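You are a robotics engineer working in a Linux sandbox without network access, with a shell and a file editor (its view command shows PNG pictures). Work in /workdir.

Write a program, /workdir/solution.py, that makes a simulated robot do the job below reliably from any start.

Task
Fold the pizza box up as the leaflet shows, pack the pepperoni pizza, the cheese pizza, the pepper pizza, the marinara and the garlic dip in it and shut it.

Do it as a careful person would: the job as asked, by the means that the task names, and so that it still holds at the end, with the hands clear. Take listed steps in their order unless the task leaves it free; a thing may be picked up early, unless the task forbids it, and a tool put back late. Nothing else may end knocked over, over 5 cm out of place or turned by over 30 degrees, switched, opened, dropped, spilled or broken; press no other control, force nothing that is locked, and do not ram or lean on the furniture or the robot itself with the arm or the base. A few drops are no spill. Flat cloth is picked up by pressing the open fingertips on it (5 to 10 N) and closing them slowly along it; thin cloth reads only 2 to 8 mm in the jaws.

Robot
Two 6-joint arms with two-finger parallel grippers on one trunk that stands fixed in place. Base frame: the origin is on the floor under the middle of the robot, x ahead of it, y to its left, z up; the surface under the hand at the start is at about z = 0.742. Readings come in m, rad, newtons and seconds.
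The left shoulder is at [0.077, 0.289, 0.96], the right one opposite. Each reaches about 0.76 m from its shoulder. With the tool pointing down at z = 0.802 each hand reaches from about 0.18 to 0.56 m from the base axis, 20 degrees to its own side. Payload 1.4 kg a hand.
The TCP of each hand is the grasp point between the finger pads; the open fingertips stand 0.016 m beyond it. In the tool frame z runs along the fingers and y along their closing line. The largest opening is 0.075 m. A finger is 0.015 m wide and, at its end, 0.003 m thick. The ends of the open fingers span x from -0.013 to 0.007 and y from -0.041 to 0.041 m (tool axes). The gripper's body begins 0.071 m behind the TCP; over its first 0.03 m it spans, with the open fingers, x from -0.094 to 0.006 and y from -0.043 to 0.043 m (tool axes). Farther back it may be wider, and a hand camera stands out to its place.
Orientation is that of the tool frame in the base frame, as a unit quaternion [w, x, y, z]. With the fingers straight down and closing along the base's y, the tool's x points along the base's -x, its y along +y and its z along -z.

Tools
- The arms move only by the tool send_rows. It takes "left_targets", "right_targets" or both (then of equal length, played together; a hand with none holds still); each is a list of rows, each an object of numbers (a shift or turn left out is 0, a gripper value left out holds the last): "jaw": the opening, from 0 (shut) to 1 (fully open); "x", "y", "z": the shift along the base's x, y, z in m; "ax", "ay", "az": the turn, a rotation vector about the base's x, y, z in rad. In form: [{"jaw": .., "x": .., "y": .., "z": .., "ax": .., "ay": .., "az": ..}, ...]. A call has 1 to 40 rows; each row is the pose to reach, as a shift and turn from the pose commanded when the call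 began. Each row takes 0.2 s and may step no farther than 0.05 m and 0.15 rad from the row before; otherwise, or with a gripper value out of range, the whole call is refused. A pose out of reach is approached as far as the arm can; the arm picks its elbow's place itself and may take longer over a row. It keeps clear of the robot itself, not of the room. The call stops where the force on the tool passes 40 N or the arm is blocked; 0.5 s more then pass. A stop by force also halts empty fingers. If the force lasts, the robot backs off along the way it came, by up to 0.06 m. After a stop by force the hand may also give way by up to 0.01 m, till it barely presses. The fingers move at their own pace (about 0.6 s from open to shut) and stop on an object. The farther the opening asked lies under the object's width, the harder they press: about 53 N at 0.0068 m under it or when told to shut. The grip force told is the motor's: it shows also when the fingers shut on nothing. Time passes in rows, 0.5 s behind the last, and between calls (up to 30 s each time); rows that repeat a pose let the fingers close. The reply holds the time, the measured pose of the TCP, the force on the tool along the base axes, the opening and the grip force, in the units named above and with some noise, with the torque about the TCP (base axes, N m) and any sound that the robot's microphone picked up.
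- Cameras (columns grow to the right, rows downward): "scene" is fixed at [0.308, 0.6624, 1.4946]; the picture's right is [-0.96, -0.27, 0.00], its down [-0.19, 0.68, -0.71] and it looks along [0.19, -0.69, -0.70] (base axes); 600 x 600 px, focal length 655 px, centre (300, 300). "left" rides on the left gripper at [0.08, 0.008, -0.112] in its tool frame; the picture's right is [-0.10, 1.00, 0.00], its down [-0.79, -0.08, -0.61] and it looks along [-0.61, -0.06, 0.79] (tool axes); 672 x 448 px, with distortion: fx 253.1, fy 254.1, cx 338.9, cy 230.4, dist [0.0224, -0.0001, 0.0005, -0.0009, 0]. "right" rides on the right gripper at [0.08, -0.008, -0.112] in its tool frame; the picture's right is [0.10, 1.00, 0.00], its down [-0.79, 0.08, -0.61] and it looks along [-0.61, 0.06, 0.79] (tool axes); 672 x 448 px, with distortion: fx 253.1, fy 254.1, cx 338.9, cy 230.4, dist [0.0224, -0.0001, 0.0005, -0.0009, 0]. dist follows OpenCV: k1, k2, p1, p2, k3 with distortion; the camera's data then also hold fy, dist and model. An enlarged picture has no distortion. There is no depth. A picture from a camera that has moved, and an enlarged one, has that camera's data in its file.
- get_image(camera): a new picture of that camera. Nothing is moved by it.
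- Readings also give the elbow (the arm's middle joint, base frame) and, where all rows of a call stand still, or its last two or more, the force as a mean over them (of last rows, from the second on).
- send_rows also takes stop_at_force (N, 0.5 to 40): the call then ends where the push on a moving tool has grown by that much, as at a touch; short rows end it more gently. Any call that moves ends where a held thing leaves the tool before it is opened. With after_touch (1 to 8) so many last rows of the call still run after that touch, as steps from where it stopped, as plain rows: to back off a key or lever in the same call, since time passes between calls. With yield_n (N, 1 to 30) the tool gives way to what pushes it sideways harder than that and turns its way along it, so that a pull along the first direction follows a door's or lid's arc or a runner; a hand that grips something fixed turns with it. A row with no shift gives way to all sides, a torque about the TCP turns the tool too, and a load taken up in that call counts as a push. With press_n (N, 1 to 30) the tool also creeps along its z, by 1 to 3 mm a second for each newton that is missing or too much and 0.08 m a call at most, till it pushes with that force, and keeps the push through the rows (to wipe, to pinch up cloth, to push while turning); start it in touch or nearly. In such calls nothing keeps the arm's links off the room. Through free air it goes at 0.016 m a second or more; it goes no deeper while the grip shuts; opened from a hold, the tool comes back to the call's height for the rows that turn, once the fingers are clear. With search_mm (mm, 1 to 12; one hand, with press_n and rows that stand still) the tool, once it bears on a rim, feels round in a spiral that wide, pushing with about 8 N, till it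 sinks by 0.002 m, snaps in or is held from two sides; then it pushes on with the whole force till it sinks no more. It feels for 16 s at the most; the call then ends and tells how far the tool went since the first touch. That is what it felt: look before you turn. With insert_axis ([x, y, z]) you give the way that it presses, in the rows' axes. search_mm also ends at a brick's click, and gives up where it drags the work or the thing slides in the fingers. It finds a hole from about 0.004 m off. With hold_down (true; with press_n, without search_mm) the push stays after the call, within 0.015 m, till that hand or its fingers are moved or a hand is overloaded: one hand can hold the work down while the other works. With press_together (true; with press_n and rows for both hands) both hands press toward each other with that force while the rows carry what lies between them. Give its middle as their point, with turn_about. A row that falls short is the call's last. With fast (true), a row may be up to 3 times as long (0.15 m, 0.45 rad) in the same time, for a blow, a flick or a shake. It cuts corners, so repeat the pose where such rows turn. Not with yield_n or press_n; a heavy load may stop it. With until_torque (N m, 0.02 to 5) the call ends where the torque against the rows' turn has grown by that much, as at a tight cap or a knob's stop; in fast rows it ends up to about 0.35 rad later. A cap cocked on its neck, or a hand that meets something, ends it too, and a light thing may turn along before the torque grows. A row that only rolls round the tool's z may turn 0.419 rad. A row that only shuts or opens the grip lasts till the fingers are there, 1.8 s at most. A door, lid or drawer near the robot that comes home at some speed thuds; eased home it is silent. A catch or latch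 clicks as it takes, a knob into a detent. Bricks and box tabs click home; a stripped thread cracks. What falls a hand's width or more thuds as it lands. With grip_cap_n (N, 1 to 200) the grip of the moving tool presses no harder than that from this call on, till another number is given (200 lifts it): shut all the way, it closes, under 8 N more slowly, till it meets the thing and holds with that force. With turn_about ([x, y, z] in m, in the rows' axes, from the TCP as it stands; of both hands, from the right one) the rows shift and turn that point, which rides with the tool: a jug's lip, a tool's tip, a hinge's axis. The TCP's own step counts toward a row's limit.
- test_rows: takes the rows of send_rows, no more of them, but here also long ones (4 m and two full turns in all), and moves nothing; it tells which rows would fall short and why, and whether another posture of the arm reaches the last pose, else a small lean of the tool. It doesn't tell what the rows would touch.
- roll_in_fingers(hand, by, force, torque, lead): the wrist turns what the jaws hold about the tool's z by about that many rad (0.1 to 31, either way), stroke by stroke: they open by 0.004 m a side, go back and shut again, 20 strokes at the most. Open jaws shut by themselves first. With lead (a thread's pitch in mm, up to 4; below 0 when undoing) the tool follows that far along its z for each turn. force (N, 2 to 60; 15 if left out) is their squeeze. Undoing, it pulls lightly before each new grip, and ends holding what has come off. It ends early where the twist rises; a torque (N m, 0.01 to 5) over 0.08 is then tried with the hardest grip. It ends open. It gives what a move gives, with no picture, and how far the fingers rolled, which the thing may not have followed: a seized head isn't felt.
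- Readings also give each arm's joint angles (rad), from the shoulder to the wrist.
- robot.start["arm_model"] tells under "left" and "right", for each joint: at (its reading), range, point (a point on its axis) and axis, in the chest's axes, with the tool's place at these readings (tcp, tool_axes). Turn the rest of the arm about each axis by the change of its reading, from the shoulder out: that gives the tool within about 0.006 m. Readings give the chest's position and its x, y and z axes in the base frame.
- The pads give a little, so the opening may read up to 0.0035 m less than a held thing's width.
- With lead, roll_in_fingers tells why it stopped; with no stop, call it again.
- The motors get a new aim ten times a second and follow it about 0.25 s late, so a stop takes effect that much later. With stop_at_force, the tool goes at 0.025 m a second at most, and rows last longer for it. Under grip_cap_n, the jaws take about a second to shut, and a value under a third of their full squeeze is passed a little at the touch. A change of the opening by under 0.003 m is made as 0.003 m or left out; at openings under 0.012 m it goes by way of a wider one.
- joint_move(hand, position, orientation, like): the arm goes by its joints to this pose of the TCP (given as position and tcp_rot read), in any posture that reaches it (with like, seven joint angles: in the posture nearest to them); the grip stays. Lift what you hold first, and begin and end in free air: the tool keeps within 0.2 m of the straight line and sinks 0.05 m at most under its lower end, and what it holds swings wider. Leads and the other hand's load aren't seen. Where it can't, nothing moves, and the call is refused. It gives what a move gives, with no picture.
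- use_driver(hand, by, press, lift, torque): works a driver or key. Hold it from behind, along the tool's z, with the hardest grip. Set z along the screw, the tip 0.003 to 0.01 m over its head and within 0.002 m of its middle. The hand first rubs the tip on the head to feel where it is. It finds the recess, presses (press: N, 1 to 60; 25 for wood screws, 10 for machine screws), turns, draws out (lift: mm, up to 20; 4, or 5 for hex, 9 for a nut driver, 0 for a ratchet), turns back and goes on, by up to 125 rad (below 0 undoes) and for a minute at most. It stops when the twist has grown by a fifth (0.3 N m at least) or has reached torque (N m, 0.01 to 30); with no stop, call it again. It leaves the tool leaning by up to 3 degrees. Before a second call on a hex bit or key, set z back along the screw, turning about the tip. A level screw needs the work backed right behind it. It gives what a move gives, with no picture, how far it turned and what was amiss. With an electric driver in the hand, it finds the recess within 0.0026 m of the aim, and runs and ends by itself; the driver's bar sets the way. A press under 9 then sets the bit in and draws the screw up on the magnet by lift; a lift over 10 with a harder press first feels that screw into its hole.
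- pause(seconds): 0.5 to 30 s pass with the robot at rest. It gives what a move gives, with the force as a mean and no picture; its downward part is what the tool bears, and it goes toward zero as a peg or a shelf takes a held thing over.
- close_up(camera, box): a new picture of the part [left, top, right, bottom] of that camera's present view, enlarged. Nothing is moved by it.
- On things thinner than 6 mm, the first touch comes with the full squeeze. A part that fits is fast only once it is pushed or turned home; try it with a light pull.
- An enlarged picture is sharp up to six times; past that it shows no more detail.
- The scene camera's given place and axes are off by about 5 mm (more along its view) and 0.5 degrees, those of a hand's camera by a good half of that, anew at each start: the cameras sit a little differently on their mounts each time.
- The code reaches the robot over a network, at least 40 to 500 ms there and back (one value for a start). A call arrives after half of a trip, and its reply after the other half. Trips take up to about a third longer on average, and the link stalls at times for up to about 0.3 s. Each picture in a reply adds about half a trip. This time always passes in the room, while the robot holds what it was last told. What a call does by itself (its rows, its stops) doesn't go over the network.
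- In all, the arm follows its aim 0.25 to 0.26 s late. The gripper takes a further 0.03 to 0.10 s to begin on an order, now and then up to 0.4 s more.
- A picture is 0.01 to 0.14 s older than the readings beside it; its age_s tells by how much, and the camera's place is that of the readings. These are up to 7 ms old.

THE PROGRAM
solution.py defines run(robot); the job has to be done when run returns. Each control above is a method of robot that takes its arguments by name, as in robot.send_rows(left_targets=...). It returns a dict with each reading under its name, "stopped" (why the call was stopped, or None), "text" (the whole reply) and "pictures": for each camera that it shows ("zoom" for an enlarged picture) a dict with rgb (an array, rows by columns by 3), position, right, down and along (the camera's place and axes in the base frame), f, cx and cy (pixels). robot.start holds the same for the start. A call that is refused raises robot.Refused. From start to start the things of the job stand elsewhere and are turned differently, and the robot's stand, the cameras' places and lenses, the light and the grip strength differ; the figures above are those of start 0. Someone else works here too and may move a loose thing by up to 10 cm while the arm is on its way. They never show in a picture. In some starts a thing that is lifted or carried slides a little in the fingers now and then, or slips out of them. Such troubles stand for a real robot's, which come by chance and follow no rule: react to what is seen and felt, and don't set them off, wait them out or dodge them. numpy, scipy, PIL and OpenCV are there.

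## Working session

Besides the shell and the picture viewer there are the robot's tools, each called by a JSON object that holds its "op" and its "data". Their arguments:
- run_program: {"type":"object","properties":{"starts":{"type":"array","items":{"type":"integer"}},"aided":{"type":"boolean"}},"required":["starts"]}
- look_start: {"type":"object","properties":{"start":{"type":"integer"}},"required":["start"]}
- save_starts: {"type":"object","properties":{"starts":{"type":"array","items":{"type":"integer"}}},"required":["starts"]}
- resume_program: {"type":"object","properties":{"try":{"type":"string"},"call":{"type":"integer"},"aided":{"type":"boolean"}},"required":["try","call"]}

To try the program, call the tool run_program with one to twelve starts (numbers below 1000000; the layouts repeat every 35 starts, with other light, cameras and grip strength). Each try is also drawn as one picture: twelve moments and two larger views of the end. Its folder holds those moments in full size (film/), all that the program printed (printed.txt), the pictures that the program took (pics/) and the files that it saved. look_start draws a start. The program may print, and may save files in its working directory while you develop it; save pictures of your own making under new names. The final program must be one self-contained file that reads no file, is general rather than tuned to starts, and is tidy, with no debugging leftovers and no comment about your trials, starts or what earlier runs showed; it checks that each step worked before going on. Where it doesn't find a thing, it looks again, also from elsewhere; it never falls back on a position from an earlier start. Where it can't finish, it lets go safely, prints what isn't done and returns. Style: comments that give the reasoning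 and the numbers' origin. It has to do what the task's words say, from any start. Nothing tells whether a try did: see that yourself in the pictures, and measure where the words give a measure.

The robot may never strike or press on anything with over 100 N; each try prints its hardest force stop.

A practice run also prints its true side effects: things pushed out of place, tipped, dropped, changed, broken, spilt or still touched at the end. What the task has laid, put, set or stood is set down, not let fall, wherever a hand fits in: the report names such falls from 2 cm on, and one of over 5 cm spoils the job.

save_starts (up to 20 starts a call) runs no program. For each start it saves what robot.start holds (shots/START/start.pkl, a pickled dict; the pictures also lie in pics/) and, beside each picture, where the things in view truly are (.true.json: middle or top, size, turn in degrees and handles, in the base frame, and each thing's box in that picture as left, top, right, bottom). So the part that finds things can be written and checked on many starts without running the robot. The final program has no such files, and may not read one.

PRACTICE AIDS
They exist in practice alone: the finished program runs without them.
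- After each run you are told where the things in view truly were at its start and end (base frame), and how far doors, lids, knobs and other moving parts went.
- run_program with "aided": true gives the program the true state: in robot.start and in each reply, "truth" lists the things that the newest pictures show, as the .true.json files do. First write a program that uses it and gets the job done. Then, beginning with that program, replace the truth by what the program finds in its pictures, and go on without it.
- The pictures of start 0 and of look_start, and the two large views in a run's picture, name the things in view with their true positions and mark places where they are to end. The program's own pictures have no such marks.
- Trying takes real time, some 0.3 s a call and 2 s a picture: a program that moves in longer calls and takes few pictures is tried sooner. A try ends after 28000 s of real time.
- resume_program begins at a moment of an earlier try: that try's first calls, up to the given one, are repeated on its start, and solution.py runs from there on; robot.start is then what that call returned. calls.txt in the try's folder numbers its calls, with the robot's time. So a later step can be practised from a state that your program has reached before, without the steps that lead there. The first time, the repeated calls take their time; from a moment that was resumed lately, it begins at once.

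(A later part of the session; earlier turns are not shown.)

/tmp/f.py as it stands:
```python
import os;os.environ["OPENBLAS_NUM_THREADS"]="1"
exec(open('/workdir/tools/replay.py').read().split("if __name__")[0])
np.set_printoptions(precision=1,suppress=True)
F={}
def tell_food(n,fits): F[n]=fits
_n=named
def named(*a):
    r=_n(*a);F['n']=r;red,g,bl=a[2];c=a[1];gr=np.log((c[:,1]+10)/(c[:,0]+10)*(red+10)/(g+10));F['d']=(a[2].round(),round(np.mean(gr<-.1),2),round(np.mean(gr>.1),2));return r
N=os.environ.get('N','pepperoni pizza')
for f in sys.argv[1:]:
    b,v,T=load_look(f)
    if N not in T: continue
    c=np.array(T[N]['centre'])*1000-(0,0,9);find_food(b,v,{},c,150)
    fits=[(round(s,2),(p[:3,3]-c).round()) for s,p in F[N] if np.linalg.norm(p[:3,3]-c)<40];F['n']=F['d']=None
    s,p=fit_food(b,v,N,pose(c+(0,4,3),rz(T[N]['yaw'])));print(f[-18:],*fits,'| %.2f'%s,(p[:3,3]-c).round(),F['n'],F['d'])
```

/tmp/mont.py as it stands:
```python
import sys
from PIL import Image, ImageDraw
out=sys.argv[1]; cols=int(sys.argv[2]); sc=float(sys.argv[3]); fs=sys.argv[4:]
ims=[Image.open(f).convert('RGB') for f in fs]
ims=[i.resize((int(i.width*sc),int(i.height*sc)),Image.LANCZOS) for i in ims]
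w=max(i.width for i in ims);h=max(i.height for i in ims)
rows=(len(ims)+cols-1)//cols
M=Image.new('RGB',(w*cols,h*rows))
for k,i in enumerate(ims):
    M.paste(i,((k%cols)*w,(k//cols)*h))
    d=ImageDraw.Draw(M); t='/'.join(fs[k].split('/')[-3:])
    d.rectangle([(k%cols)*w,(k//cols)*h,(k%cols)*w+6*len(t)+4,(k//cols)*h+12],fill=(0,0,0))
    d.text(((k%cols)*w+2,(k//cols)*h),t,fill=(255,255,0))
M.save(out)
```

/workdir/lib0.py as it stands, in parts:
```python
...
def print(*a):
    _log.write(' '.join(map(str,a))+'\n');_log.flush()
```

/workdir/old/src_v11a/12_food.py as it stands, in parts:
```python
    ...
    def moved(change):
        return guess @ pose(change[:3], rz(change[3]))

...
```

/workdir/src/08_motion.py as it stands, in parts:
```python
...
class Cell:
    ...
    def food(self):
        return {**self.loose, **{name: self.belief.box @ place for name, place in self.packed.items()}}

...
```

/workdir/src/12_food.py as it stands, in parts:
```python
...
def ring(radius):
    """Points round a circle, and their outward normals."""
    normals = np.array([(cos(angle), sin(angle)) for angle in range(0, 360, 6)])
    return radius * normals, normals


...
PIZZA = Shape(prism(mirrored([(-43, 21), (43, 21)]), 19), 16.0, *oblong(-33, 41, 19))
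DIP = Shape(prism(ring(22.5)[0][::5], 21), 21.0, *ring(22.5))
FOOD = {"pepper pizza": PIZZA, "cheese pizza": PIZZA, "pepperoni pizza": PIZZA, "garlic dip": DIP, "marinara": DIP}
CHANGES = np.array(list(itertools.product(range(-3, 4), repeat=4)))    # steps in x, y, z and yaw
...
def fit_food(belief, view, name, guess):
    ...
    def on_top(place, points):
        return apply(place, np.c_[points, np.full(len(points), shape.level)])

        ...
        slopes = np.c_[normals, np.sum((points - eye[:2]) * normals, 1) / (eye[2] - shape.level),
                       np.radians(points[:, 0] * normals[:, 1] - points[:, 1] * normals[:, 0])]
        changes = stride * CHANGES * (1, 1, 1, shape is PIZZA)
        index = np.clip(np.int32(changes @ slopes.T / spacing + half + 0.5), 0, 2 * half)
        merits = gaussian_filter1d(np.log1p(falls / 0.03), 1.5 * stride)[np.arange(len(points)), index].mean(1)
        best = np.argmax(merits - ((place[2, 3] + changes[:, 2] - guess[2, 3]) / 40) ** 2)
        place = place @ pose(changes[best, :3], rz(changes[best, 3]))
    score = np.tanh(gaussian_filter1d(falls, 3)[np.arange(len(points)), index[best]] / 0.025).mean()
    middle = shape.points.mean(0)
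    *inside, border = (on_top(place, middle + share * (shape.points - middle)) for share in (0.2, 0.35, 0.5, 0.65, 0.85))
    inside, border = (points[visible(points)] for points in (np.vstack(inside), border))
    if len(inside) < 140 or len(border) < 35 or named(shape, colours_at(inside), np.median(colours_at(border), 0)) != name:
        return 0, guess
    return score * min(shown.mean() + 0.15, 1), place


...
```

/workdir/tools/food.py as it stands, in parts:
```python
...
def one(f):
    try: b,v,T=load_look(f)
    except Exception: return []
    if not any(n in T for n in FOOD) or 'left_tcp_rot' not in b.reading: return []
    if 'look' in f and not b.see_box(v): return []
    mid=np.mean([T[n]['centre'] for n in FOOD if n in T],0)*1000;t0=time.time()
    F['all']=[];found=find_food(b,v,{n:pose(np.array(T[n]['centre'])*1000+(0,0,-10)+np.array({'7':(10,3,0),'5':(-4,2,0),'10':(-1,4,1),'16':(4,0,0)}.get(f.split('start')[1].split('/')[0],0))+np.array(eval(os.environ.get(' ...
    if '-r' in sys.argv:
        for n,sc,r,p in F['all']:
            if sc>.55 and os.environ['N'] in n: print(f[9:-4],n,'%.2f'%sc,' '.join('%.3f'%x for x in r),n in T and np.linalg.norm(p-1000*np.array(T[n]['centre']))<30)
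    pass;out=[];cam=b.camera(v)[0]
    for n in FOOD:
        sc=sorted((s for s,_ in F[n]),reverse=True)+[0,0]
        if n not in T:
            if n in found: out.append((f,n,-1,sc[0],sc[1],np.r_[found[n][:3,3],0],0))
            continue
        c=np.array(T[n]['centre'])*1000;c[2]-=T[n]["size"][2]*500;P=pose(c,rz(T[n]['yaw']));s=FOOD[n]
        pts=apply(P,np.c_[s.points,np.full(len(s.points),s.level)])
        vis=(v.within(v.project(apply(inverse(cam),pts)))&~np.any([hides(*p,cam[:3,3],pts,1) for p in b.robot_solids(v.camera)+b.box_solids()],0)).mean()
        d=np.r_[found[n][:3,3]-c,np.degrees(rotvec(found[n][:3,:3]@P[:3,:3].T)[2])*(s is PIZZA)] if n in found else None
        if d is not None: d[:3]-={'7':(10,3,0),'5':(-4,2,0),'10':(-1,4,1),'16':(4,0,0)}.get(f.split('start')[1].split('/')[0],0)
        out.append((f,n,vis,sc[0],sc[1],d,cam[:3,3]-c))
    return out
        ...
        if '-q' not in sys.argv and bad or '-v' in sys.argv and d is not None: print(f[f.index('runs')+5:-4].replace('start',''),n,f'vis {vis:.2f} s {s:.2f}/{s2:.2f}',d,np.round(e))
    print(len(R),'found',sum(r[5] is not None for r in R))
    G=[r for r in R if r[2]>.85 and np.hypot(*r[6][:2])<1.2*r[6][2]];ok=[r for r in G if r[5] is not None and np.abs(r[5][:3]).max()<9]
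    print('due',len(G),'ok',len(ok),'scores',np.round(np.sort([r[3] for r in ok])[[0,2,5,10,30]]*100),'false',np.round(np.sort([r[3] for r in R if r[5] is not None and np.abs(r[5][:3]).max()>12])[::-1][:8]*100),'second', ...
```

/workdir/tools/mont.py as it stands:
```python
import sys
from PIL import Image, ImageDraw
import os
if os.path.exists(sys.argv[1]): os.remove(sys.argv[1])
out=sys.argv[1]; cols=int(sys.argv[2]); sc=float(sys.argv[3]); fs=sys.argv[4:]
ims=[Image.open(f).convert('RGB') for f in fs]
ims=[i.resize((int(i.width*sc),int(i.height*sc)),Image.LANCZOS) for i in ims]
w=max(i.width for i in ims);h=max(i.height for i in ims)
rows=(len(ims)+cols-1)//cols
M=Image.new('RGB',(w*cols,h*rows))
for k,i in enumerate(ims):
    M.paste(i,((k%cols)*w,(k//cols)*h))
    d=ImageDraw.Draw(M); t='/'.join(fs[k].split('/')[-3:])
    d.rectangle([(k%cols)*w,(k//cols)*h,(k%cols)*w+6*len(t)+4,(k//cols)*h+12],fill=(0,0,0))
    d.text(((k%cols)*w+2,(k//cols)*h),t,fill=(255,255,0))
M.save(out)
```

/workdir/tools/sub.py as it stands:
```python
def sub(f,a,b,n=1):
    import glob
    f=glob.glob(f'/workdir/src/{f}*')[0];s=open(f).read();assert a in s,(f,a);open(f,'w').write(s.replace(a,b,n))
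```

View /workdir/v/m.png

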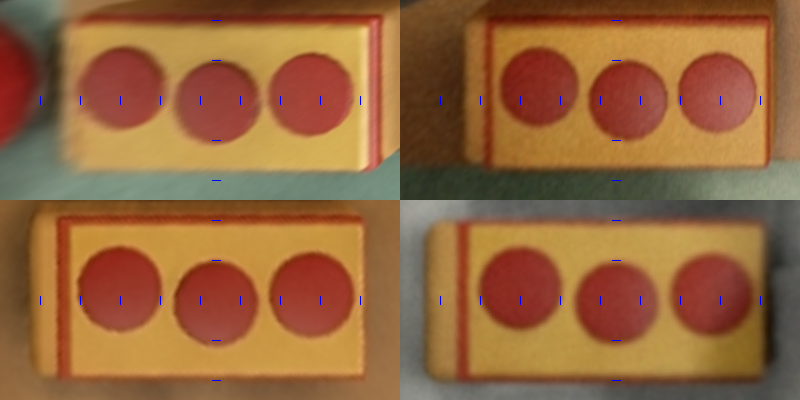

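```bash
cd /workdir && python3 - <<'E'
exec(open('tools/sub.py').read())
sub('12','''FOOD = {"pepper pizza": PIZZA, "cheese pizza": PIZZA, "pepperoni pizza": PIZZA,''','''PEPPERONI = PIZZA._replace(    # its cheese also ends at three slices of sausage
    points=np.vstack([PIZZA.points] + [middle + ring(10.3)[0][::3] for middle in ((-20, -2.5), (4, 1), (28, -1))]),
    normals=np.vstack([PIZZA.normals] + 3 * [-DIP.normals[::3]]))
FOOD = {"pepper pizza": PIZZA, "cheese pizza": PIZZA, "pepperoni pizza": PEPPERONI,''')
sub('12',' is PIZZA',' is not DIP',9);sub('13',' is PIZZA',' is not DIP',9)
sub('12','''    middle = shape.points.mean(0)
    *inside, border = (on_top(place, middle + share * (shape.points - middle)) for''','''    rim = shape.points[:60]
    *inside, border = (on_top(place, share * rim + (1 - share) * rim.mean(0)) for''')
s=open('tools/food.py').read().replace('s is PIZZA','s is not DIP').replace("    print(len(R),","    if 'N' in os.environ: R=[r for r in R if os.environ['N'] in r[1]]\n    print(len(R),").replace("[[0,2,5,10,30]]","[:11:2]");open('tools/food.py','w').write(s)
E
python3 /tmp/f.py runs/076_start12/food_0{25,29,32}*pkl runs/076_start12/food_0[45]*scene*pkl | sed 's/np.float64//g;s/array//g' | cut -c1-100;  time N=pepperoni O=400,400,0 D=8 python3 tools/food.py 'runs/074_start*/food*' 'runs/076_start*/food_0[23]*pkl' 'runs/076_start[07]/food_[678]*pkl' | grep -E "pepperoni|due|found" | cut -c1-120
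```

```text
/food_025_left.pkl (np.float32(0.91), ([-1.,  5.,  3.])) | 0.91 [-2.  5.  4.] pepperoni pizza (([167
/food_029_left.pkl ((0.89), ([0., 5., 1.])) | 0.87 [-2.  5.  6.] pepperoni pizza (([174., 134.,  80.
food_032_scene.pkl (np.float32(0.86), ([ 1.,  2., -1.])) | 0.87 [-2.  6.  3.] pepperoni pizza (([182
food_046_scene.pkl (0, ([0., 2., 0.])) | 0.00 [0. 4. 3.] None None
food_055_scene.pkl (np.float32(0.9), ([-2.,  5.,  3.])) | 0.89 [-3.  7.  5.] pepperoni pizza (([197.
074_7/food_022_left pepperoni pizza vis 1.00 s 0.12/0.00 None [-311.   51.  277.]
076_7/food_773_left pepperoni pizza vis 1.00 s 0.12/0.00 None [-126.    7.  204.]
076_7/food_780_left pepperoni pizza vis 1.00 s 0.47/0.12 None [-58. -83. 116.]
98 found 39
due 29 ok 26 scores [89. 93. 95. 96. 96. 97.] false [] second [72. 54. 49. 47.] rms [1.9 2.3 2.3]
real	0m48.457s
user	1m31.265s
sys	0m0.423s
```

```bash
cd /workdir && python3 /tmp/f.py runs/076_start7/food_7{73,80}*pkl | sed 's/np.float64//g;s/array//g' | cut -c1-160; V='look\|snap' tools/lg 076_start7 11 12; echo; V='look\|snap\|around\|held\|in hand' W=130 tools/lg 076_start0 10 15 | grep -v "work\|TEXT" | awk '/^ food/{ $0=substr($0,1,60)} {print}' | head -48
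```

```text
/food_773_left.pkl (np.float32(0.98), ([10.,  1., -2.])) | 0.99 [8. 1. 0.] pepperoni pizza (([205., 152.,  91.], dtype=float32), (0.59), (0.0))
/food_780_left.pkl (np.float32(0.95), ([ 9.,  2., -1.])) | 0.91 [8. 1. 2.] pepperoni pizza (([145.,  92.,  32.], dtype=float32), (0.66), (0.03))
 food 705l cheese1.10d(8 2 0) garlic1.09d(8 3 3) marinar1.12d(8 1 -4) pepper1.12d(7 2 1)
chose left 4.2 pack_path (0 35 0) None
 food 708l cheese1.04d(9 1 -2) pepper1.01d(8 1 -2)
#712 around l tip [113. 251.4 16.1] err [-3.5 -0.5 1. ] rot [0.1 0.2 -0.1] F [1.5 -0.4 0.2] gap 61.7/0 
#713 held l tip [110.8 251.3 10.7] err [-5.7 -0.5 -4.4] rot [-0.1 0.6 -0. ] F [-0.4 0. 0.8] gap 37.6/3 
 in hand 0.67 [-2.5 -2.8 5.1] True
#721 down l tip [36.9 -52.8 6.3] err [4.3 -0.8 1.2] rot [0.2 -0.5 -0.2] F [0.2 0.7 -0.1] gap 31.1/2 T back=42 rbe=85 box=(333 -134 745 y-15 t0)
 food 726r garlic1.12d(6 -3 -1)
 food 728r pepper0.99@(31 -49 2)y-3d(2 -3 -10)
JOB pack the pepper pizza #0 -> 2

chose right 0.2 slide_path (left (35 50 0 0 23 0) (340 -196 742)) None
chose right 5.8 tip_path (left (35 50 -48 0 28 0) back 60) None
#630 tipped r tip [100.1 94.8 40.8] err [7.3 2.9 7.5] rot [0.7 -1.8 -0. ] F [-3.9 -1.4 1.7] gap 2.0/53 T back=54 lid=4 box=(388 -1
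chose right 21.5 raise_path (-1 (-21 -79 57)) [5. 30. 0.]
TROUBLE raise the back wall and the lid the right arm finds no way
JOB raise the back wall and the lid #0 -> 22
chose right 2.2 raise_path (-1 (-21 -79 57)) [5. 30. 0.]
JOB raise the back wall and the lid #1 -> 42
MARK 11 call 689 t 2724.40
 food 692l cheese0.99 garlic0.96 marinar1.00 pepper1.00 pepp
chose right 1.2 slide_path (right (-35 50 15 180 23 0) (372 -185 742)) None
chose right 1.2 pack_path (180 25 0) None
 food 705r cheese1.08d(-3 -2 4) garlic1.12 pepper1.07d(-1 -2
#716 down r tip [31.5 -47.8 12.4] err [0.8 4.2 8.1] rot [0.2 -0.5 0.4] F [-2.7 0.3 4.2] gap 38.0/4 T rbe=86
 food 720r cheese0.87d(-4 -6 4) pepper1.12@(30 -49 2)y180 pe
JOB pack the pepper pizza #0 -> 5
MARK 12 call 721 t 2796.40
 food 724l cheese1.11 peppero1.04
chose right 2.5 pack_path (180 35 0) None
 food 732r cheese0.99d(-1 -1 4) garlic0.90d(2 -4 4) peppero1
#743 down r tip [38.1 3.8 13.2] err [5.4 7.8 8.1] rot [1.1 -1.7 0.6] F [-1.5 0.4 4.4] gap 37.0/5 
 food 747r cheese1.12@(33 1 2)y181 garlic1.12d(2 -6 2) marin
JOB pack the cheese pizza #0 -> 3
MARK 13 call 748 t 2857.70
 food 751l peppero1.05
chose left 3.8 rake_path (90 30 90 89) None
 food 754l peppero1.08
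 food 758l peppero1.10d(-0 -3 4)
chose left 10.4 pack_path (0 25 0) None
 food 761l garlic1.11 marinar0.97 peppero0.96
#773 down l tip [33.1 49.4 11. ] err [2.4 1.4 6.6] rot [-0.3 -0.9 -0.2] F [0.2 -0.5 0.3] gap 38.2/3 
 food 778r cheese1.12@(33 -3 2)y183 garlic1.12 marinar1.12 p
JOB pack the pepperoni pizza #0 -> 6
MARK 14 call 779 t 2934.00
 food 782l cheese1.05d(-1 1 4) garlic1.12 marinar1.12 pepper
TROUBLE pack the marinara no arm can get at the marinara
JOB pack the marinara #0 -> -inf
 food 787l cheese1.06d(-2 2 5) garlic1.12 marinar1.12 pepper
TROUBLE pack the marinara no arm can get at the marinara
JOB pack the marinara #1 -> -inf
 food 792l cheese1.05d(-2 2 6) garlic1.12 marinar1.12 pepper
TROUBLE pack the marinara no arm can get at the marinara
JOB pack the marinara #2 -> -inf
 food 797l cheese1.06d(-1 0 4) garlic1.12d(0 2 4) marinar1.1
TROUBLE pack the marinara no arm can get at the marinara
JOB pack the marinara #3 -> -inf
 food 802l cheese1.06d(-2 1 5) garlic1.12d(0 2 4) marinar1.1
TROUBLE pack the marinara no arm can get at the marinara
```

```bash
cd /workdir && sed -n '712,724p' runs/076_start7/calls.txt | cut -c1-150; ls runs/076_start7/ | grep -E "_7[12][0-9]" | grep jpg | tr '\n' ' '; grep -h -E "held|down" runs/076_start{7,18,19}/log.txt | sed -E 's/tip.*err/err/; s/rot.*F/F/; s/  +/ /g' | cut -c1-90 | paste - - | cut -c1-190; python3 tools/mont.py v/m.png 3 0.6 runs/076_start7/snap_714.jpg runs/076_start7/fit_71[5-9]*.jpg runs/076_start7/food_728.jpg
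```

```text
712 2846.1 s send_rows
713 2849.9 s send_rows
714 2850.0 s get_image
715 2857.2 s send_rows
716 2857.3 s get_image
717 2858.9 s send_rows
718 2859.9 s send_rows
719 2861.0 s send_rows
720 2862.0 s send_rows
721 2865.9 s send_rows
722 2867.8 s send_rows
723 2869.8 s send_rows
724 2877.9 s send_rows
fit_716_left.jpg fit_726_right.jpg fit_728_right.jpg food_726.jpg food_728.jpg snap_714.jpg #713 held l err [-5.7 -0.5 -4.4] F [-0.4 0. 0.8] gap 37.6/3 	#721 down l err [ 4.3 -0.8 1.2] F [ 0.2 0.7 -0.1] gap 31.1/2 T back=42 rbe=85 box=(333 -13
#756 held l err [-0.6 -2.1 -3.8] F [-1. 0.4 1.1] gap 35.3/6 	#764 down l err [ 3.6 -0.3 3.2] F [-0.1 -0.5 0.6] gap 35.3/6 
#799 held l err [-1.1 -0.1 7.3] F [-0.8 0.7 2.3] gap 35.5/5 	#807 down l err [ 1.8 -2.9 11.6] F [-2.4 1.2 4.2] gap 35.5/6 T back=41 lbe=86
#837 held l err [3.4 0.5 0.3] F [-1.7 0. 0.1] gap 44.3/8 	#846 down l err [ 0.7 -0.6 9.6] F [-0.1 -0.7 0.3] gap 44.3/8 T box=(365 -114 745 y-34 t0)
#868 held l err [-0.1 0.2 3.5] F [ 0.7 -0.6 1. ] gap 44.3/5 	#875 down l err [-1.9 0.5 7.5] F [-2.7 2.1 3.8] gap 44.3/5 T lbe=85 box=(366 -114 745 y-35
#693 held r err [-1. 0.7 1.7] F [-1.2 -0.4 0.4] gap 38.6/3 	#700 down r err [-2.2 3.4 5.3] F [-0.4 0.3 3.8] gap 38.6/3 T rbe=91
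#716 held r err [-2.5 -0.6 -4. ] F [ 1.2 -0.9 2.9] gap 38.3/3 	#725 down r err [3.1 7. 3.7] F [-0.4 0.5 0.3] gap 38.3/3 
#766 held r err [-0.2 0.7 -4.3] F [-0.9 -0.9 1. ] gap 38.6/3 	#774 down r err [0.5 1.9 3.2] F [-1.5 -0.3 0.2] gap 38.6/3 T lbe=86 box=(372 -188 745 y-20
#789 held r err [ 0.5 0.3 -2.6] F [-0.6 -0.4 1.2] gap 43.8/7 	#797 down r err [0.5 1.7 2.4] F [-1. 0.3 0.3] gap 43.8/7 T rbe=86
#812 held r err [-0.9 -1. -1.9] F [ 0.7 -0.3 2.4] gap 44.1/7 	#817 down r err [-2.5 -1.8 2.7] F [-1.7 -0.3 4. ] gap 44.1/7 
#679 held l err [-2.1 0.7 -1.3] F [-0.8 -0.4 2. ] gap 38.3/3 	#684 down l err [-0.2 1.4 3.8] F [-0.7 1.6 3.1] gap 38.3/3 T rbe=90
#699 held l err [-1.2 -0.1 0.8] F [-0.2 0.1 1.6] gap 35.7/6 	#704 down l err [-1.2 1.5 6. ] F [-1.8 1.3 3.3] gap 35.7/6 
#725 held l err [-0.1 -0.8 4.3] F [-0.8 0.9 0.5] gap 36.5/5 	#735 down l err [-6. -0.4 11.4] F [-2.6 1.8 6.8] gap 36.5/5 
#748 held l err [ 0.3 -0.2 -1.1] F [0. 0.2 0.5] gap 43.5/6 	#753 down l err [-1. 2. 0.2] F [-0.2 1.2 1.2] gap 43.2/6 T rbe=89 box=(319 -57 743 y1 t0)
#778 held l err [-1.3 0.3 -0.5] F [-0.3 0. 0.6] gap 44.2/6 	#783 down l err [-2.9 0.6 3.4] F [-1.2 1.4 1.6] gap 44.2/6 T lbe=87 box=(371 -32 743 y-21 
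```

View /workdir/v/m.png

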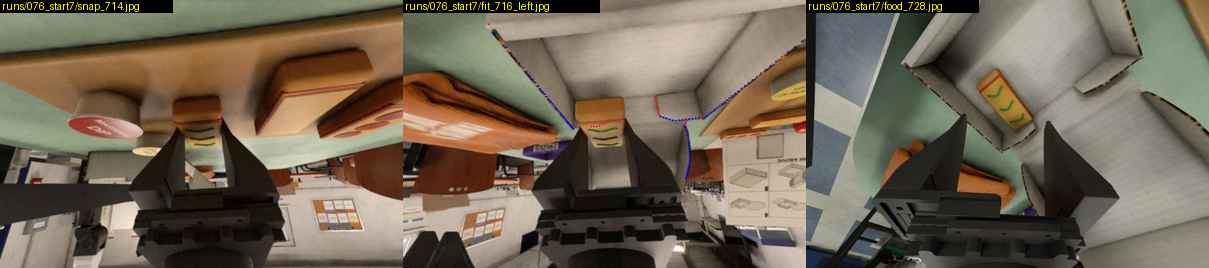

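```bash
cd /workdir && cat > tools/moved.py <<'E'
# moved.py dir : when things other than the box moved, by the saved looks
import sys,glob,pickle,numpy as np
for d in sys.argv[1:]:
    last={};prev={}
    for f in sorted(glob.glob(d+'/look_*.pkl')+glob.glob(d+'/food_*.pkl'),key=lambda f:int(f.split('_')[-2])):
        T=pickle.load(open(f,'rb'))[2];k=f.split('_')[-2]
        for n,t in T.items():
            if 'now' in t or 'pizza' in n or 'inside' in n or 'centre' not in t: continue
            c=np.array(t['centre'])*1000
            if n in last and 4<np.linalg.norm(c-last[n])<100: print(d[-7:],prev[n],k,n,(c-last[n]).round())
            last[n]=c;prev[n]=k
E
python3 tools/moved.py runs/076_start{0,7,18,19} | grep -v garlic; V='look\|snap\|around\|held\|in hand' W=70 tools/lg 076_start18 13 14 | grep -v food; V='snap' W=150 tools/lg 076_start14 9 10 | head -21
```

```text
_start0 003 005 folded orange t-shirt [ 3.  8. 21.]
_start0 009 021 folded orange t-shirt [ -3.  -8. -21.]
_start0 029 108 folded orange t-shirt [ 0. -6. 21.]
_start0 108 120 folded orange t-shirt [ -3. -10. -21.]
_start0 152 179 folded orange t-shirt [ 3. 10. 21.]
_start0 179 207 folded orange t-shirt [ -3. -10. -21.]
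_start0 207 210 folded orange t-shirt [ 3. 10. 21.]
_start0 210 230 folded orange t-shirt [ -3. -10. -21.]
_start0 230 233 folded orange t-shirt [ 3. 10. 21.]
_start0 249 267 folded orange t-shirt [ -3. -10. -21.]
_start0 286 305 folded orange t-shirt [ 3. 10. 21.]
_start0 305 356 folded orange t-shirt [ -3. -10. -21.]
_start0 356 358 folded orange t-shirt [ 3. 10. 21.]
_start0 480 498 marinara [ 0. -5.  0.]
_start0 480 500 wooden serving board [ 1. -8.  0.]
_start0 638 642 marinara [14. 73.  0.]
_start0 576 644 folded orange t-shirt [ -3. -10. -21.]
_start0 627 692 wooden serving board [-3. 50.  0.]
_start7 316 343 folded orange t-shirt [ 3.  7. 21.]
_start7 343 363 folded orange t-shirt [ -3.  -7. -21.]
_start7 572 705 folded orange t-shirt [-3.  5.  0.]
_start7 840 851 marinara [-11.  -2. -67.]
_start7 855 862 folded orange t-shirt [-10.   1.  21.]
_start7 883 890 marinara [ 10. -55.   0.]
start18 003 005 folded orange t-shirt [ 2.  8. 21.]
start18 014 021 folded orange t-shirt [ -2.  -8. -21.]
start18 094 110 folded orange t-shirt [-3. -9.  0.]
start18 126 150 folded orange t-shirt [ 1.  9. 21.]
start18 150 178 folded orange t-shirt [ -1.  -9. -21.]
start18 196 199 folded orange t-shirt [ 1.  9. 21.]
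start18 199 218 folded orange t-shirt [ -1.  -9. -21.]
start18 330 379 folded orange t-shirt [ 1.  9. 21.]
start18 672 675 folded orange t-shirt [ -1.  -9. -21.]
start18 741 744 folded orange t-shirt [ 1.  9. 21.]
start18 744 746 folded orange t-shirt [ -1.  -9. -21.]
start18 746 749 folded orange t-shirt [ 1.  9. 21.]
start18 749 751 folded orange t-shirt [ -1.  -9. -21.]
start18 792 801 marinara [  1.   2. -63.]
start18 824 831 marinara [  2. -41.   0.]
start19 000 003 folded orange t-shirt [ -2.  -8. -21.]
start19 003 005 folded orange t-shirt [ 2.  8. 21.]
start19 005 007 folded orange t-shirt [ -2.  -8. -21.]
start19 007 014 folded orange t-shirt [ 2.  8. 21.]
start19 014 021 folded orange t-shirt [ -2.  -8. -21.]
start19 084 101 folded orange t-shirt [ -8. -10.   0.]
start19 250 253 folded orange t-shirt [-1. 10. 21.]
start19 253 260 folded orange t-shirt [  1. -10. -21.]
start19 397 400 folded orange t-shirt [-1. 10. 21.]
start19 400 407 folded orange t-shirt [  1. -10. -21.]
start19 407 463 folded orange t-shirt [-1. 10. 21.]
start19 463 470 folded orange t-shirt [  1. -10. -21.]
start19 470 473 folded orange t-shirt [-1. 10. 21.]
start19 489 505 folded orange t-shirt [  1. -10. -21.]
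start19 505 591 folded orange t-shirt [-1. 10. 21.]
start19 591 598 folded orange t-shirt [  1. -10. -21.]
start19 598 600 folded orange t-shirt [-1. 10. 21.]
start19 600 608 folded orange t-shirt [  1. -10. -21.]
start19 751 758 marinara [ -8.  -2. -65.]
start19 762 764 folded orange t-shirt [-1. 10. 21.]
start19 764 771 marinara [40. 43.  0.]
start19 764 771 folded orange t-shirt [  1. -10. -21.]
start19 774 787 folded orange t-shirt [-1. 10. 21.]
start19 787 790 folded orange t-shirt [  1. -10. -21.]
start19 790 797 marinara [-10. -25.   0.]
start19 800 827 marinara [-4.  2.  0.]
start19 797 859 folded orange t-shirt [-1. 10. 21.]
chose left 4.8 rake_path (90 38 -90 97) None
TROUBLE pack the pepperoni pizza no arm can get at the pepperoni pizza
JOB pack the pepperoni pizza #0 -> -inf
TROUBLE pack the pepperoni pizza no arm can get at the pepperoni pizza
JOB pack the pepperoni pizza #1 -> -inf
chose left 2.8 rake_path (90 22 -90 59) None
chose right 67.0 pack_path (180 15 0) None
#774 down r tip [29.2 49.9 6.6] err [0.5 1.9 3.2] rot [0.4 -0. 0. ] F 
JOB pack the pepperoni pizza #2 -> 6
chose right 1.6 prise_path (lip 27 0 0 0 3) None
 look 484_right q=0.74/0.74rf 
#490 lifted r tip [266.3 -1.6 2.6] err [-6.4 -1.6 -13.6] rot [-1.1 1.3 -0.1] F [5.5 0.8 23.2] gap 46.5/4 T lbe=90 lip=39 box=(257 -180 749 y13 t0)
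#495 lifted r tip [265.3 -1.8 1.8] err [-7.5 -1.8 -14.3] rot [-1.1 1.7 -0.2] F [5.7 1.3 22.9] gap 45.6/0 T lip=18
 look 499_right q=0.90 T box=(259 -180 749 y13 t0)
JOB fold the lid's front flap #0 -> 14
chose right 0.0 prise_path (lip 27 0 0 0 2) None
 look 501_right q=0.75/0.75rf 
#506 lifted r tip [261.1 -1.3 2.1] err [-11.7 -1.3 -14. ] rot [-0.8 2.4 0.5] F [4.8 1.2 23.7] gap 48.3/6 T lip=64
#511 lifted r tip [258.8 -1.5 1.2] err [-14. -1.5 -15. ] rot [-0.9 3. 0.2] F [4.9 0.6 24.3] gap 45.0/0 T lip=71 box=(258 -180 749 y13 t0)
JOB fold the lid's front flap #1 -> 16
chose right 2.4 prise_path (lip 27 0 0 0 4) None
 look 517_right q=0.48/0.61back,lid,rbe E lid=-12(-0) lip=16(40) rf=88?(88) T lip=40
#522 lifted r tip [267.9 -0.4 4.3] err [-4.8 -0.4 -11.8] rot [-1.1 0.9 0.5] F [6.4 1.9 23. ] gap 46.5/0 T lip=55 box=(261 -180 749 y13 t0)
#527 lifted r tip [267. -0.8 5. ] err [-5.8 -0.8 -11.2] rot [-0.3 1.3 0.6] F [6.2 2. 21.9] gap 46.5/0 T lip=57 box=(260 -180 749 y13 t0)
 look 531_right q=0.78/0.83lf E lid=-15(-0) lf=77(92) rf=83(88) 
JOB fold the lid's front flap #2 -> -16
chose right 0.9 prise_path (lip 27 0 0 0 3) None
 look 533_right q=0.36/0.63back,lf,lid E lid=-5(-0) lip=-14?(40) lf=77?(92) rf=83?(88) T lip=40
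#541 lifted r tip [262.7 -0.6 5.2] err [-10. -0.6 -11. ] rot [-1.5 2.1 0.3] F [5.3 1.8 22. ] gap 46.5/0 T lip=68 box=(261 -179 749 y13 t0)
#546 lifted r tip [263.1 -0.8 4.9] err [-9.6 -0.8 -11.2] rot [-1. 1.7 0.6] F [5. 0.6 22. ] gap 47.4/0 T lip=67 box=(262 -179 749 y13 t0)
```

```bash
cd /workdir && sed -n 96,259p src/09_fold.py | grep -v '^$'
```

```text
# ---------------------------------------------------------------------------------------------
# Folding. A crease takes about 0.15 N m. Pushed with a fingertip, that bends the soft arm by
# centimetres; turned in a pinch, by a degree. So flaps are pinched wherever the wrist allows.
# ---------------------------------------------------------------------------------------------
KEPT = 0.6       # the share of a bend that a crease keeps ...
SETTING = 30     # ... when it has been held for so many seconds
FARTHEST = 155   # a crease bends no farther
ENOUGH_TO_PINCH = 23    # a flatter flap gives the jaws too little lever to stand it up
def prise_path(belief, name, tilt, along, lean, flip, dip):
    """One fingertip pins the blank, the other pad catches a flap's edge, and the hand tips over.
    The outer tip first dips to the table, which is a card's thickness or 2.3 degrees lower. Card slips at
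    0.4 of its load, so the arm pushes inward to share the squeeze between the pinning tip and the table.
    """
    frame, width = belief.box @ crease_frame(name, along), width_of(name)
    gap, spare, force = OPEN - 1, 5, 28
    pin = np.array([0, spare + width - gap, CARD / 2 + 5.5 * sin(abs(lean))])
    def step(angle, span, down=0, inward=0):
        step = fingers_at(frame, pin + rx(angle) @ (0, span / 2, 0), rx(angle) @ ry(lean) @ rz(flip), span)
        return bearing_on(step, apply(frame, pin + (0, 12 * (angle < 0), 0)), frame[:3, :3] @ (0, -inward, -down))
    def gripping(angle, inward):
        span = -pin[1] * cos(angle) + np.sqrt(width ** 2 - (pin[1] * sin(angle)) ** 2)
        return step(angle, span, force, inward)._replace(gap=span - 18)
    over, free = step(-dip, gap), step(tilt, gap)
    lift = [gripping(share * tilt, 6.5 - 2 * share) for share in (0, 0.5, 1)]
    return ([raised(over, 25), raised(over, 8)], [over, step(-dip, gap, force)], [gripping(-dip, 8.5)], lift,
            [step(tilt, gap, force), free, raised(free, 25)])
def prise(cell, name, places, distance, dip):
    """Bend a flap that lies flat far enough for a finger to get at its edge. Each stroke gains on the last."""
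    belief = cell.belief
    options = [(abs(along) / 30 + abs(lean), partial(prise_path, belief, name, 27, along, lean, flip, dip))
               for along, lean, flip in itertools.product(places, (0, -12, 12), (0, 180))]
    hand, make = approach(cell, *distance, options, touching=(name, PANELS[name][0]))
    near, down, catch, lift, leave = make()
    cell.settle(hand, near[1:])
    for stroke in range(2):
        cell.move(hand, down[stroke:], speed=50)
        cell.move(hand, catch, rest=2, grip_cap_n=19)
        cell.move(hand, lift, speed=70)
        cell.wait(SETTING)
        show(cell,hand,'lifted')    # DEV
        cell.move(hand, leave[:1], speed=20, rest=2)
    cell.move(hand, leave[1:], speed=80)
    belief.box_may_slide(8)
    belief.assume(name, 28, 10)
    cell.inspect(hand)
def fold_path(belief, name, grip, farthest, others, weight_at=None):
    """Turn a panel in a pinch while other creases go to their angles, and keep a point of the box pressed down."""
    first, final = belief[name], KEPT * farthest
    def step(angle, share, skew=0.0):
        folds = {other: belief[other] + share * (goal - belief[other]) for other, goal in others.items()}
        step = pinch_step(belief, name, grip, {**folds, name: angle}, skew)
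        return step if weight_at is None or skew else bearing_on(step, apply(belief.box, weight_at), (0, 0, -4))
    around = pinch_step(belief, name, grip, {}, grip.skew, 18 + 10 * sin(grip.slant) ** 2)
    shut = pinch_step(belief, name, grip, {}, grip.skew)
    upright = [step(first + grip.skew - skew, 0, skew) for skew in spaced(grip.skew, 0)[1:]]
    angles = spaced(first + grip.skew, farthest)[1:]
    over = [step(angle, number / len(angles)) for number, angle in enumerate(angles, 1)]
    last = max(final, first + grip.skew)
    back = [step(angle, 1) for angle in spaced(farthest, last)[1:]]
    free = pinch_step(belief, name, grip, {**others, name: final}, last - final, 30)
    return ([drawn_back(around, grip.depth + 20), around], [shut] + upright, over,
            back + [raised(back[-1], 0), free, drawn_back(free, grip.depth + 20)])
def fold(cell, name, hand, make, grip_force):
    """Pinch a flap, bend it beyond its place and hold it while the crease sets."""
    belief = cell.belief
    near, upright, over, leave = make()
    cell.settle(hand, near)
    cell.move(hand, upright[:1], rest=2, grip_cap_n=25)
    cell.move(hand, upright[1:], speed=50, rest=2)
    cell.check_pinch(hand)
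    cell.move(hand, over, speed=90, grip_cap_n=grip_force)
    show(cell,hand,'over')    # DEV
    cell.wait(SETTING)
    cell.move(hand, leave, speed=90)
    belief.box_may_slide(6)
    for crease, angle in leave[-1].folds.items():
        belief.assume(crease, angle, 10 if carries(name, crease) or crease in belief.row_of(name) else 3)
    cell.inspect(hand)
def fold_flap(cell, name, farthest, attempt):
    """Fold a side wall or one of the lid's flaps, which has to lie well within reach for that."""
    belief, width = cell.belief, width_of(name)
    ends = far_edge(name)[:, 0]
    places = np.unique(np.clip((0, -25, 25, -50, 50), ends.min() + 6, ends.max() - 6))
    distance = (400, 80) if name in HANDS else (252, 20)
    if belief[name] < ENOUGH_TO_PINCH:
        # The wrist's true tilt is uncertain by a degree, so each attempt tries another.
        prise(cell, name, places, distance, (3.3 if name == "lip" else 4.1) + (0, -0.9, 0.9)[attempt % 3])
    if belief[name] < ENOUGH_TO_PINCH:
        return
    ears = {ear: -22 for ear in CREASES if PANELS[ear][0] == name}    # they meet the blank and bend back
    options = []
    for along, slant, flip, lean, less, short in itertools.product(
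            places, (0, -12, 12, -20, 20, -28, 28), (0, 180), (0, 8, -8, 16), (0, 3, 6), (0, 6)):
        depth = max(min(width * sin(belief[name]) - 2, 20) - less, 10)
        grip = Grip(along, width, slant, flip, depth, max(0, 90 - lean - belief[name]))
        if grip.skew <= 90 - ENOUGH_TO_PINCH:
            options.append((abs(along) / 30 + abs(slant) / 8 + abs(lean) / 8 + less + 2 * short,
                            partial(fold_path, belief, name, grip, farthest - short, ears)))
    fold(cell, name, *approach(cell, *distance, options, [name]), 40)
def fold_ear(cell, name, farthest, attempt):
    """Turn an ear in by its upper edge; where the wrist can't turn that far, a part of the way."""
    belief, wall = cell.belief, PANELS[name][0]
    up = np.sign(crease_frame(name)[1, 0] * crease_frame(name)[1, 3])    # the way along the crease to the top edge
    options = [(abs(slant) / 8 + less / 3 + (radius - 40) / 4 + skew / 3,
                partial(fold_path, belief, name, Grip(up * 22, radius, up * 90 + slant, flip, depth, skew),
                        min(farthest + 3 * attempt, FARTHEST + 3) - less, {wall: 88}, crease_frame(wall)[:3, 3]))
               for (radius, depth), slant, flip, skew, less
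               in itertools.product(((40, 23), (49, 21)), (0, -15, 15), (0, 180), (0, 12, 22), (0, 8, 25, 45, 60, 75, 88))
               if KEPT * (farthest - less) > belief[name] + 12 or less == 0]
    fold(cell, name, *approach(cell, 400, 60, options, [name], held=ANYWHERE), 45)
def tipped(box, crease, angle):
    """The box's pose when it is tipped over one of the base's creases."""
    frame = crease_frame(crease)
    return box @ about(frame[:3, 3], -np.radians(angle) * frame[:3, 0])
def tip_path(belief, wall, grip, crease, farthest):
    first, final = belief[crease], 0.5 * farthest
    stages = [{"box": tipped(belief.box, crease, angle), crease: max(angle, first)} for angle in spaced(0, farthest)[1:]]
    stages += [{"box": tipped(belief.box, crease, angle), crease: max(angle, final)} for angle in spaced(farthest, 0)[1:]]
    return carry_path(belief, wall, grip, stages)
def tip_box(cell, crease, farthest, distance, hold):
    """Tip the box by a side wall, so that the table bends the panels beyond a crease."""
    belief = cell.belief
    options = [(abs(along) / 30 + abs(slant) / 15 + less,
                partial(tip_path, belief, wall, Grip(along, WALL, slant, flip, 28, 0), crease, farthest - less))
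               for wall, along, slant, flip, less in itertools.product(HANDS, (0, -35, 35), (0, -15, 15, -30, 30, -48, 48), (0, 180), (0, 10, 20))]
    make_room(cell, [in_lane(cell, distance + more) for more in (0, -30, 30)], partial(cell.choose, options, HANDS))
    hand, held, leave = take_wall(cell, options)
    cell.move(hand, held[:len(held) // 2], speed=80)
    show(cell,hand,'tipped');snap(cell,r=250)    # DEV
    cell.wait(hold)
    cell.move(hand, held[len(held) // 2:] + leave, speed=80)
    belief.box_may_slide(8)
    for name in belief.row_of(crease):
        belief.loosen(name, 3)
    belief.assume(crease, leave[-1].folds[crease], 10)
    cell.inspect(hand)
```

```bash
cd /workdir && sed -i "s/'inside' in n or/'inside' in n or 'folded' in n or 'garlic' in n or 'marin' in n or/" tools/moved.py; for s in 0 7 14 18 19; do grep -E "lifted|^JOB fold the (left side|right side|lid)" runs/076_start$s/log.txt | sed -E 's/^JOB.*-> (.*)/>\1 |/; s/.*lifted.* (L|R|lf|rf|lip)=(-?[0-9]+).*/\2/; s/.*lifted.*/=/' | tr '\n' ' '; echo; done; sed -n '/#630 tipped/,/#0 -> 22/p' runs/076_start0/log.txt | cut -c1-130 | tail -n +2; sed -n 636,643p runs/076_start0/calls.txt | tr '\n' ';'; cat src/03_arm.py | sed -n '/def within/,$p'
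```

```text
32 3 >12 | 44 10 >17 | 62 61 >91 | 35 17 >18 | 55 57 >90 | 41 17 >21 | 64 66 >90 | 43 46 >22 | 84 85 >87 | 41 46 >68 | 
= = >0 | 33 4 >11 | 45 42 >91 | >1 | 36 38 >18 | 54 52 >86 | 43 44 >20 | 84 86 >91 | 42 40 >21 | 76 78 >88 | 41 43 >17 | 68 71 >68 | 
14 48 >91 | 34 32 >17 | 52 49 >89 | 41 39 >22 | 70 = >89 | 43 46 >23 | 86 = >88 | 39 18 >14 | 64 71 >16 | 55 57 >-16 | 68 67 >1 | 76 80 >-7 | 
31 14 >19 | 49 44 >90 | 35 36 >19 | 53 = >85 | 41 45 >22 | 84 85 >90 | 42 = >22 | 84 = >87 | 40 44 >67 | 
34 16 >19 | 52 50 >91 | 36 39 >18 | 55 52 >85 | 39 18 >22 | 64 65 >90 | 42 41 >20 | 68 70 >87 | 34 15 >14 | 55 59 >7 | 72 = >74 | 
  snap 631 
  look 635_right q=0.89 E top=82(88) inner=97(91) dbox=[-0.6 -2.9 -1.1 -0.8] T back=23 rbe=91 box=(347 -191 743 y-5 t0)
chose right 21.5 raise_path (-1 (-21 -79 57)) [ 5. 30.  0.]
  look 638_left q=0.83/0.83back,lid E top=82(88) inner=97(91) 
TROUBLE raise the back wall and the lid the right arm finds no way
  look 642_left q=0.17/0.13back,front,inner/0.19/0.11back,front,inner/0.11back,front,inner LOST T back=20 L=89 lbe=80 lid=0 box=(2
  look 642_left q=0.19/0.06 LOST 
  look 642_left q=0.07/0.14/0.14back,front,inner LOST 
  look 642_left q=0.06/0.08 LOST 
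  look 644_left q=0.08/0.07back,front,inner/0.14/0.07back,front,inner/0.07back,front,inner LOST T lip=65
  look 644_left q=0.29/0.20back,L,lbe/0.37/0.21back,L,lbe/0.21back,L,lbe LOST 
  look 644_left q=0.38/0.26back,L,lbe/0.26back,L,lbe/0.38/0.26back,lbe,lf/0.26back,lbe,lf LOST 
  look 644_left q=0.29/0.21back,L,lbe/0.35/0.21back,L,lbe/0.21back,L,lbe LOST 
  look 646_left q=0.10/0.10back,L,lbe/0.15/0.10back,front,inner LOST 
  look 646_left q=0.30/0.21back,L,lbe/0.34/0.20back,L,lbe/0.20back,L,lbe LOST 
  look 646_left q=0.37/0.25back,lbe,lf/0.25back,lbe,lf/0.38/0.25back,lbe,lf/0.25back,lbe,lf LOST 
  look 646_left q=0.30/0.22back,L,lbe/0.35/0.21back,L,lbe/0.21back,L,lbe LOST 
  look 648_left q=0.13/0.10back,L,lbe/0.11/0.11back,L,lbe LOST 
JOB raise the back wall and the lid #0 -> 22
636 2543.9 s send_rows;637 2551.5 s send_rows;638 2551.7 s get_image;639 2556.0 s send_rows;640 2558.3 s send_rows;641 2565.1 s send_rows;642 2565.2 s get_image;643 2577.4 s send_rows;    def within(self, joints, margin=0.01, elbow=20):
        low, high = self.limits.T + [[margin], [-margin]]
        low[2] = np.radians(elbow)
        return np.clip(joints, low, high)

    def room(self, joints):
        """Degrees left before a joint's end, or half the mm left before the elbow is straight (at 14 degrees)."""
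        bend = joints[2] - math.radians(14)
        return min(math.degrees(((joints[:, None] - self.limits) * (1, -1)).min()), 32 * bend * abs(bend))
```

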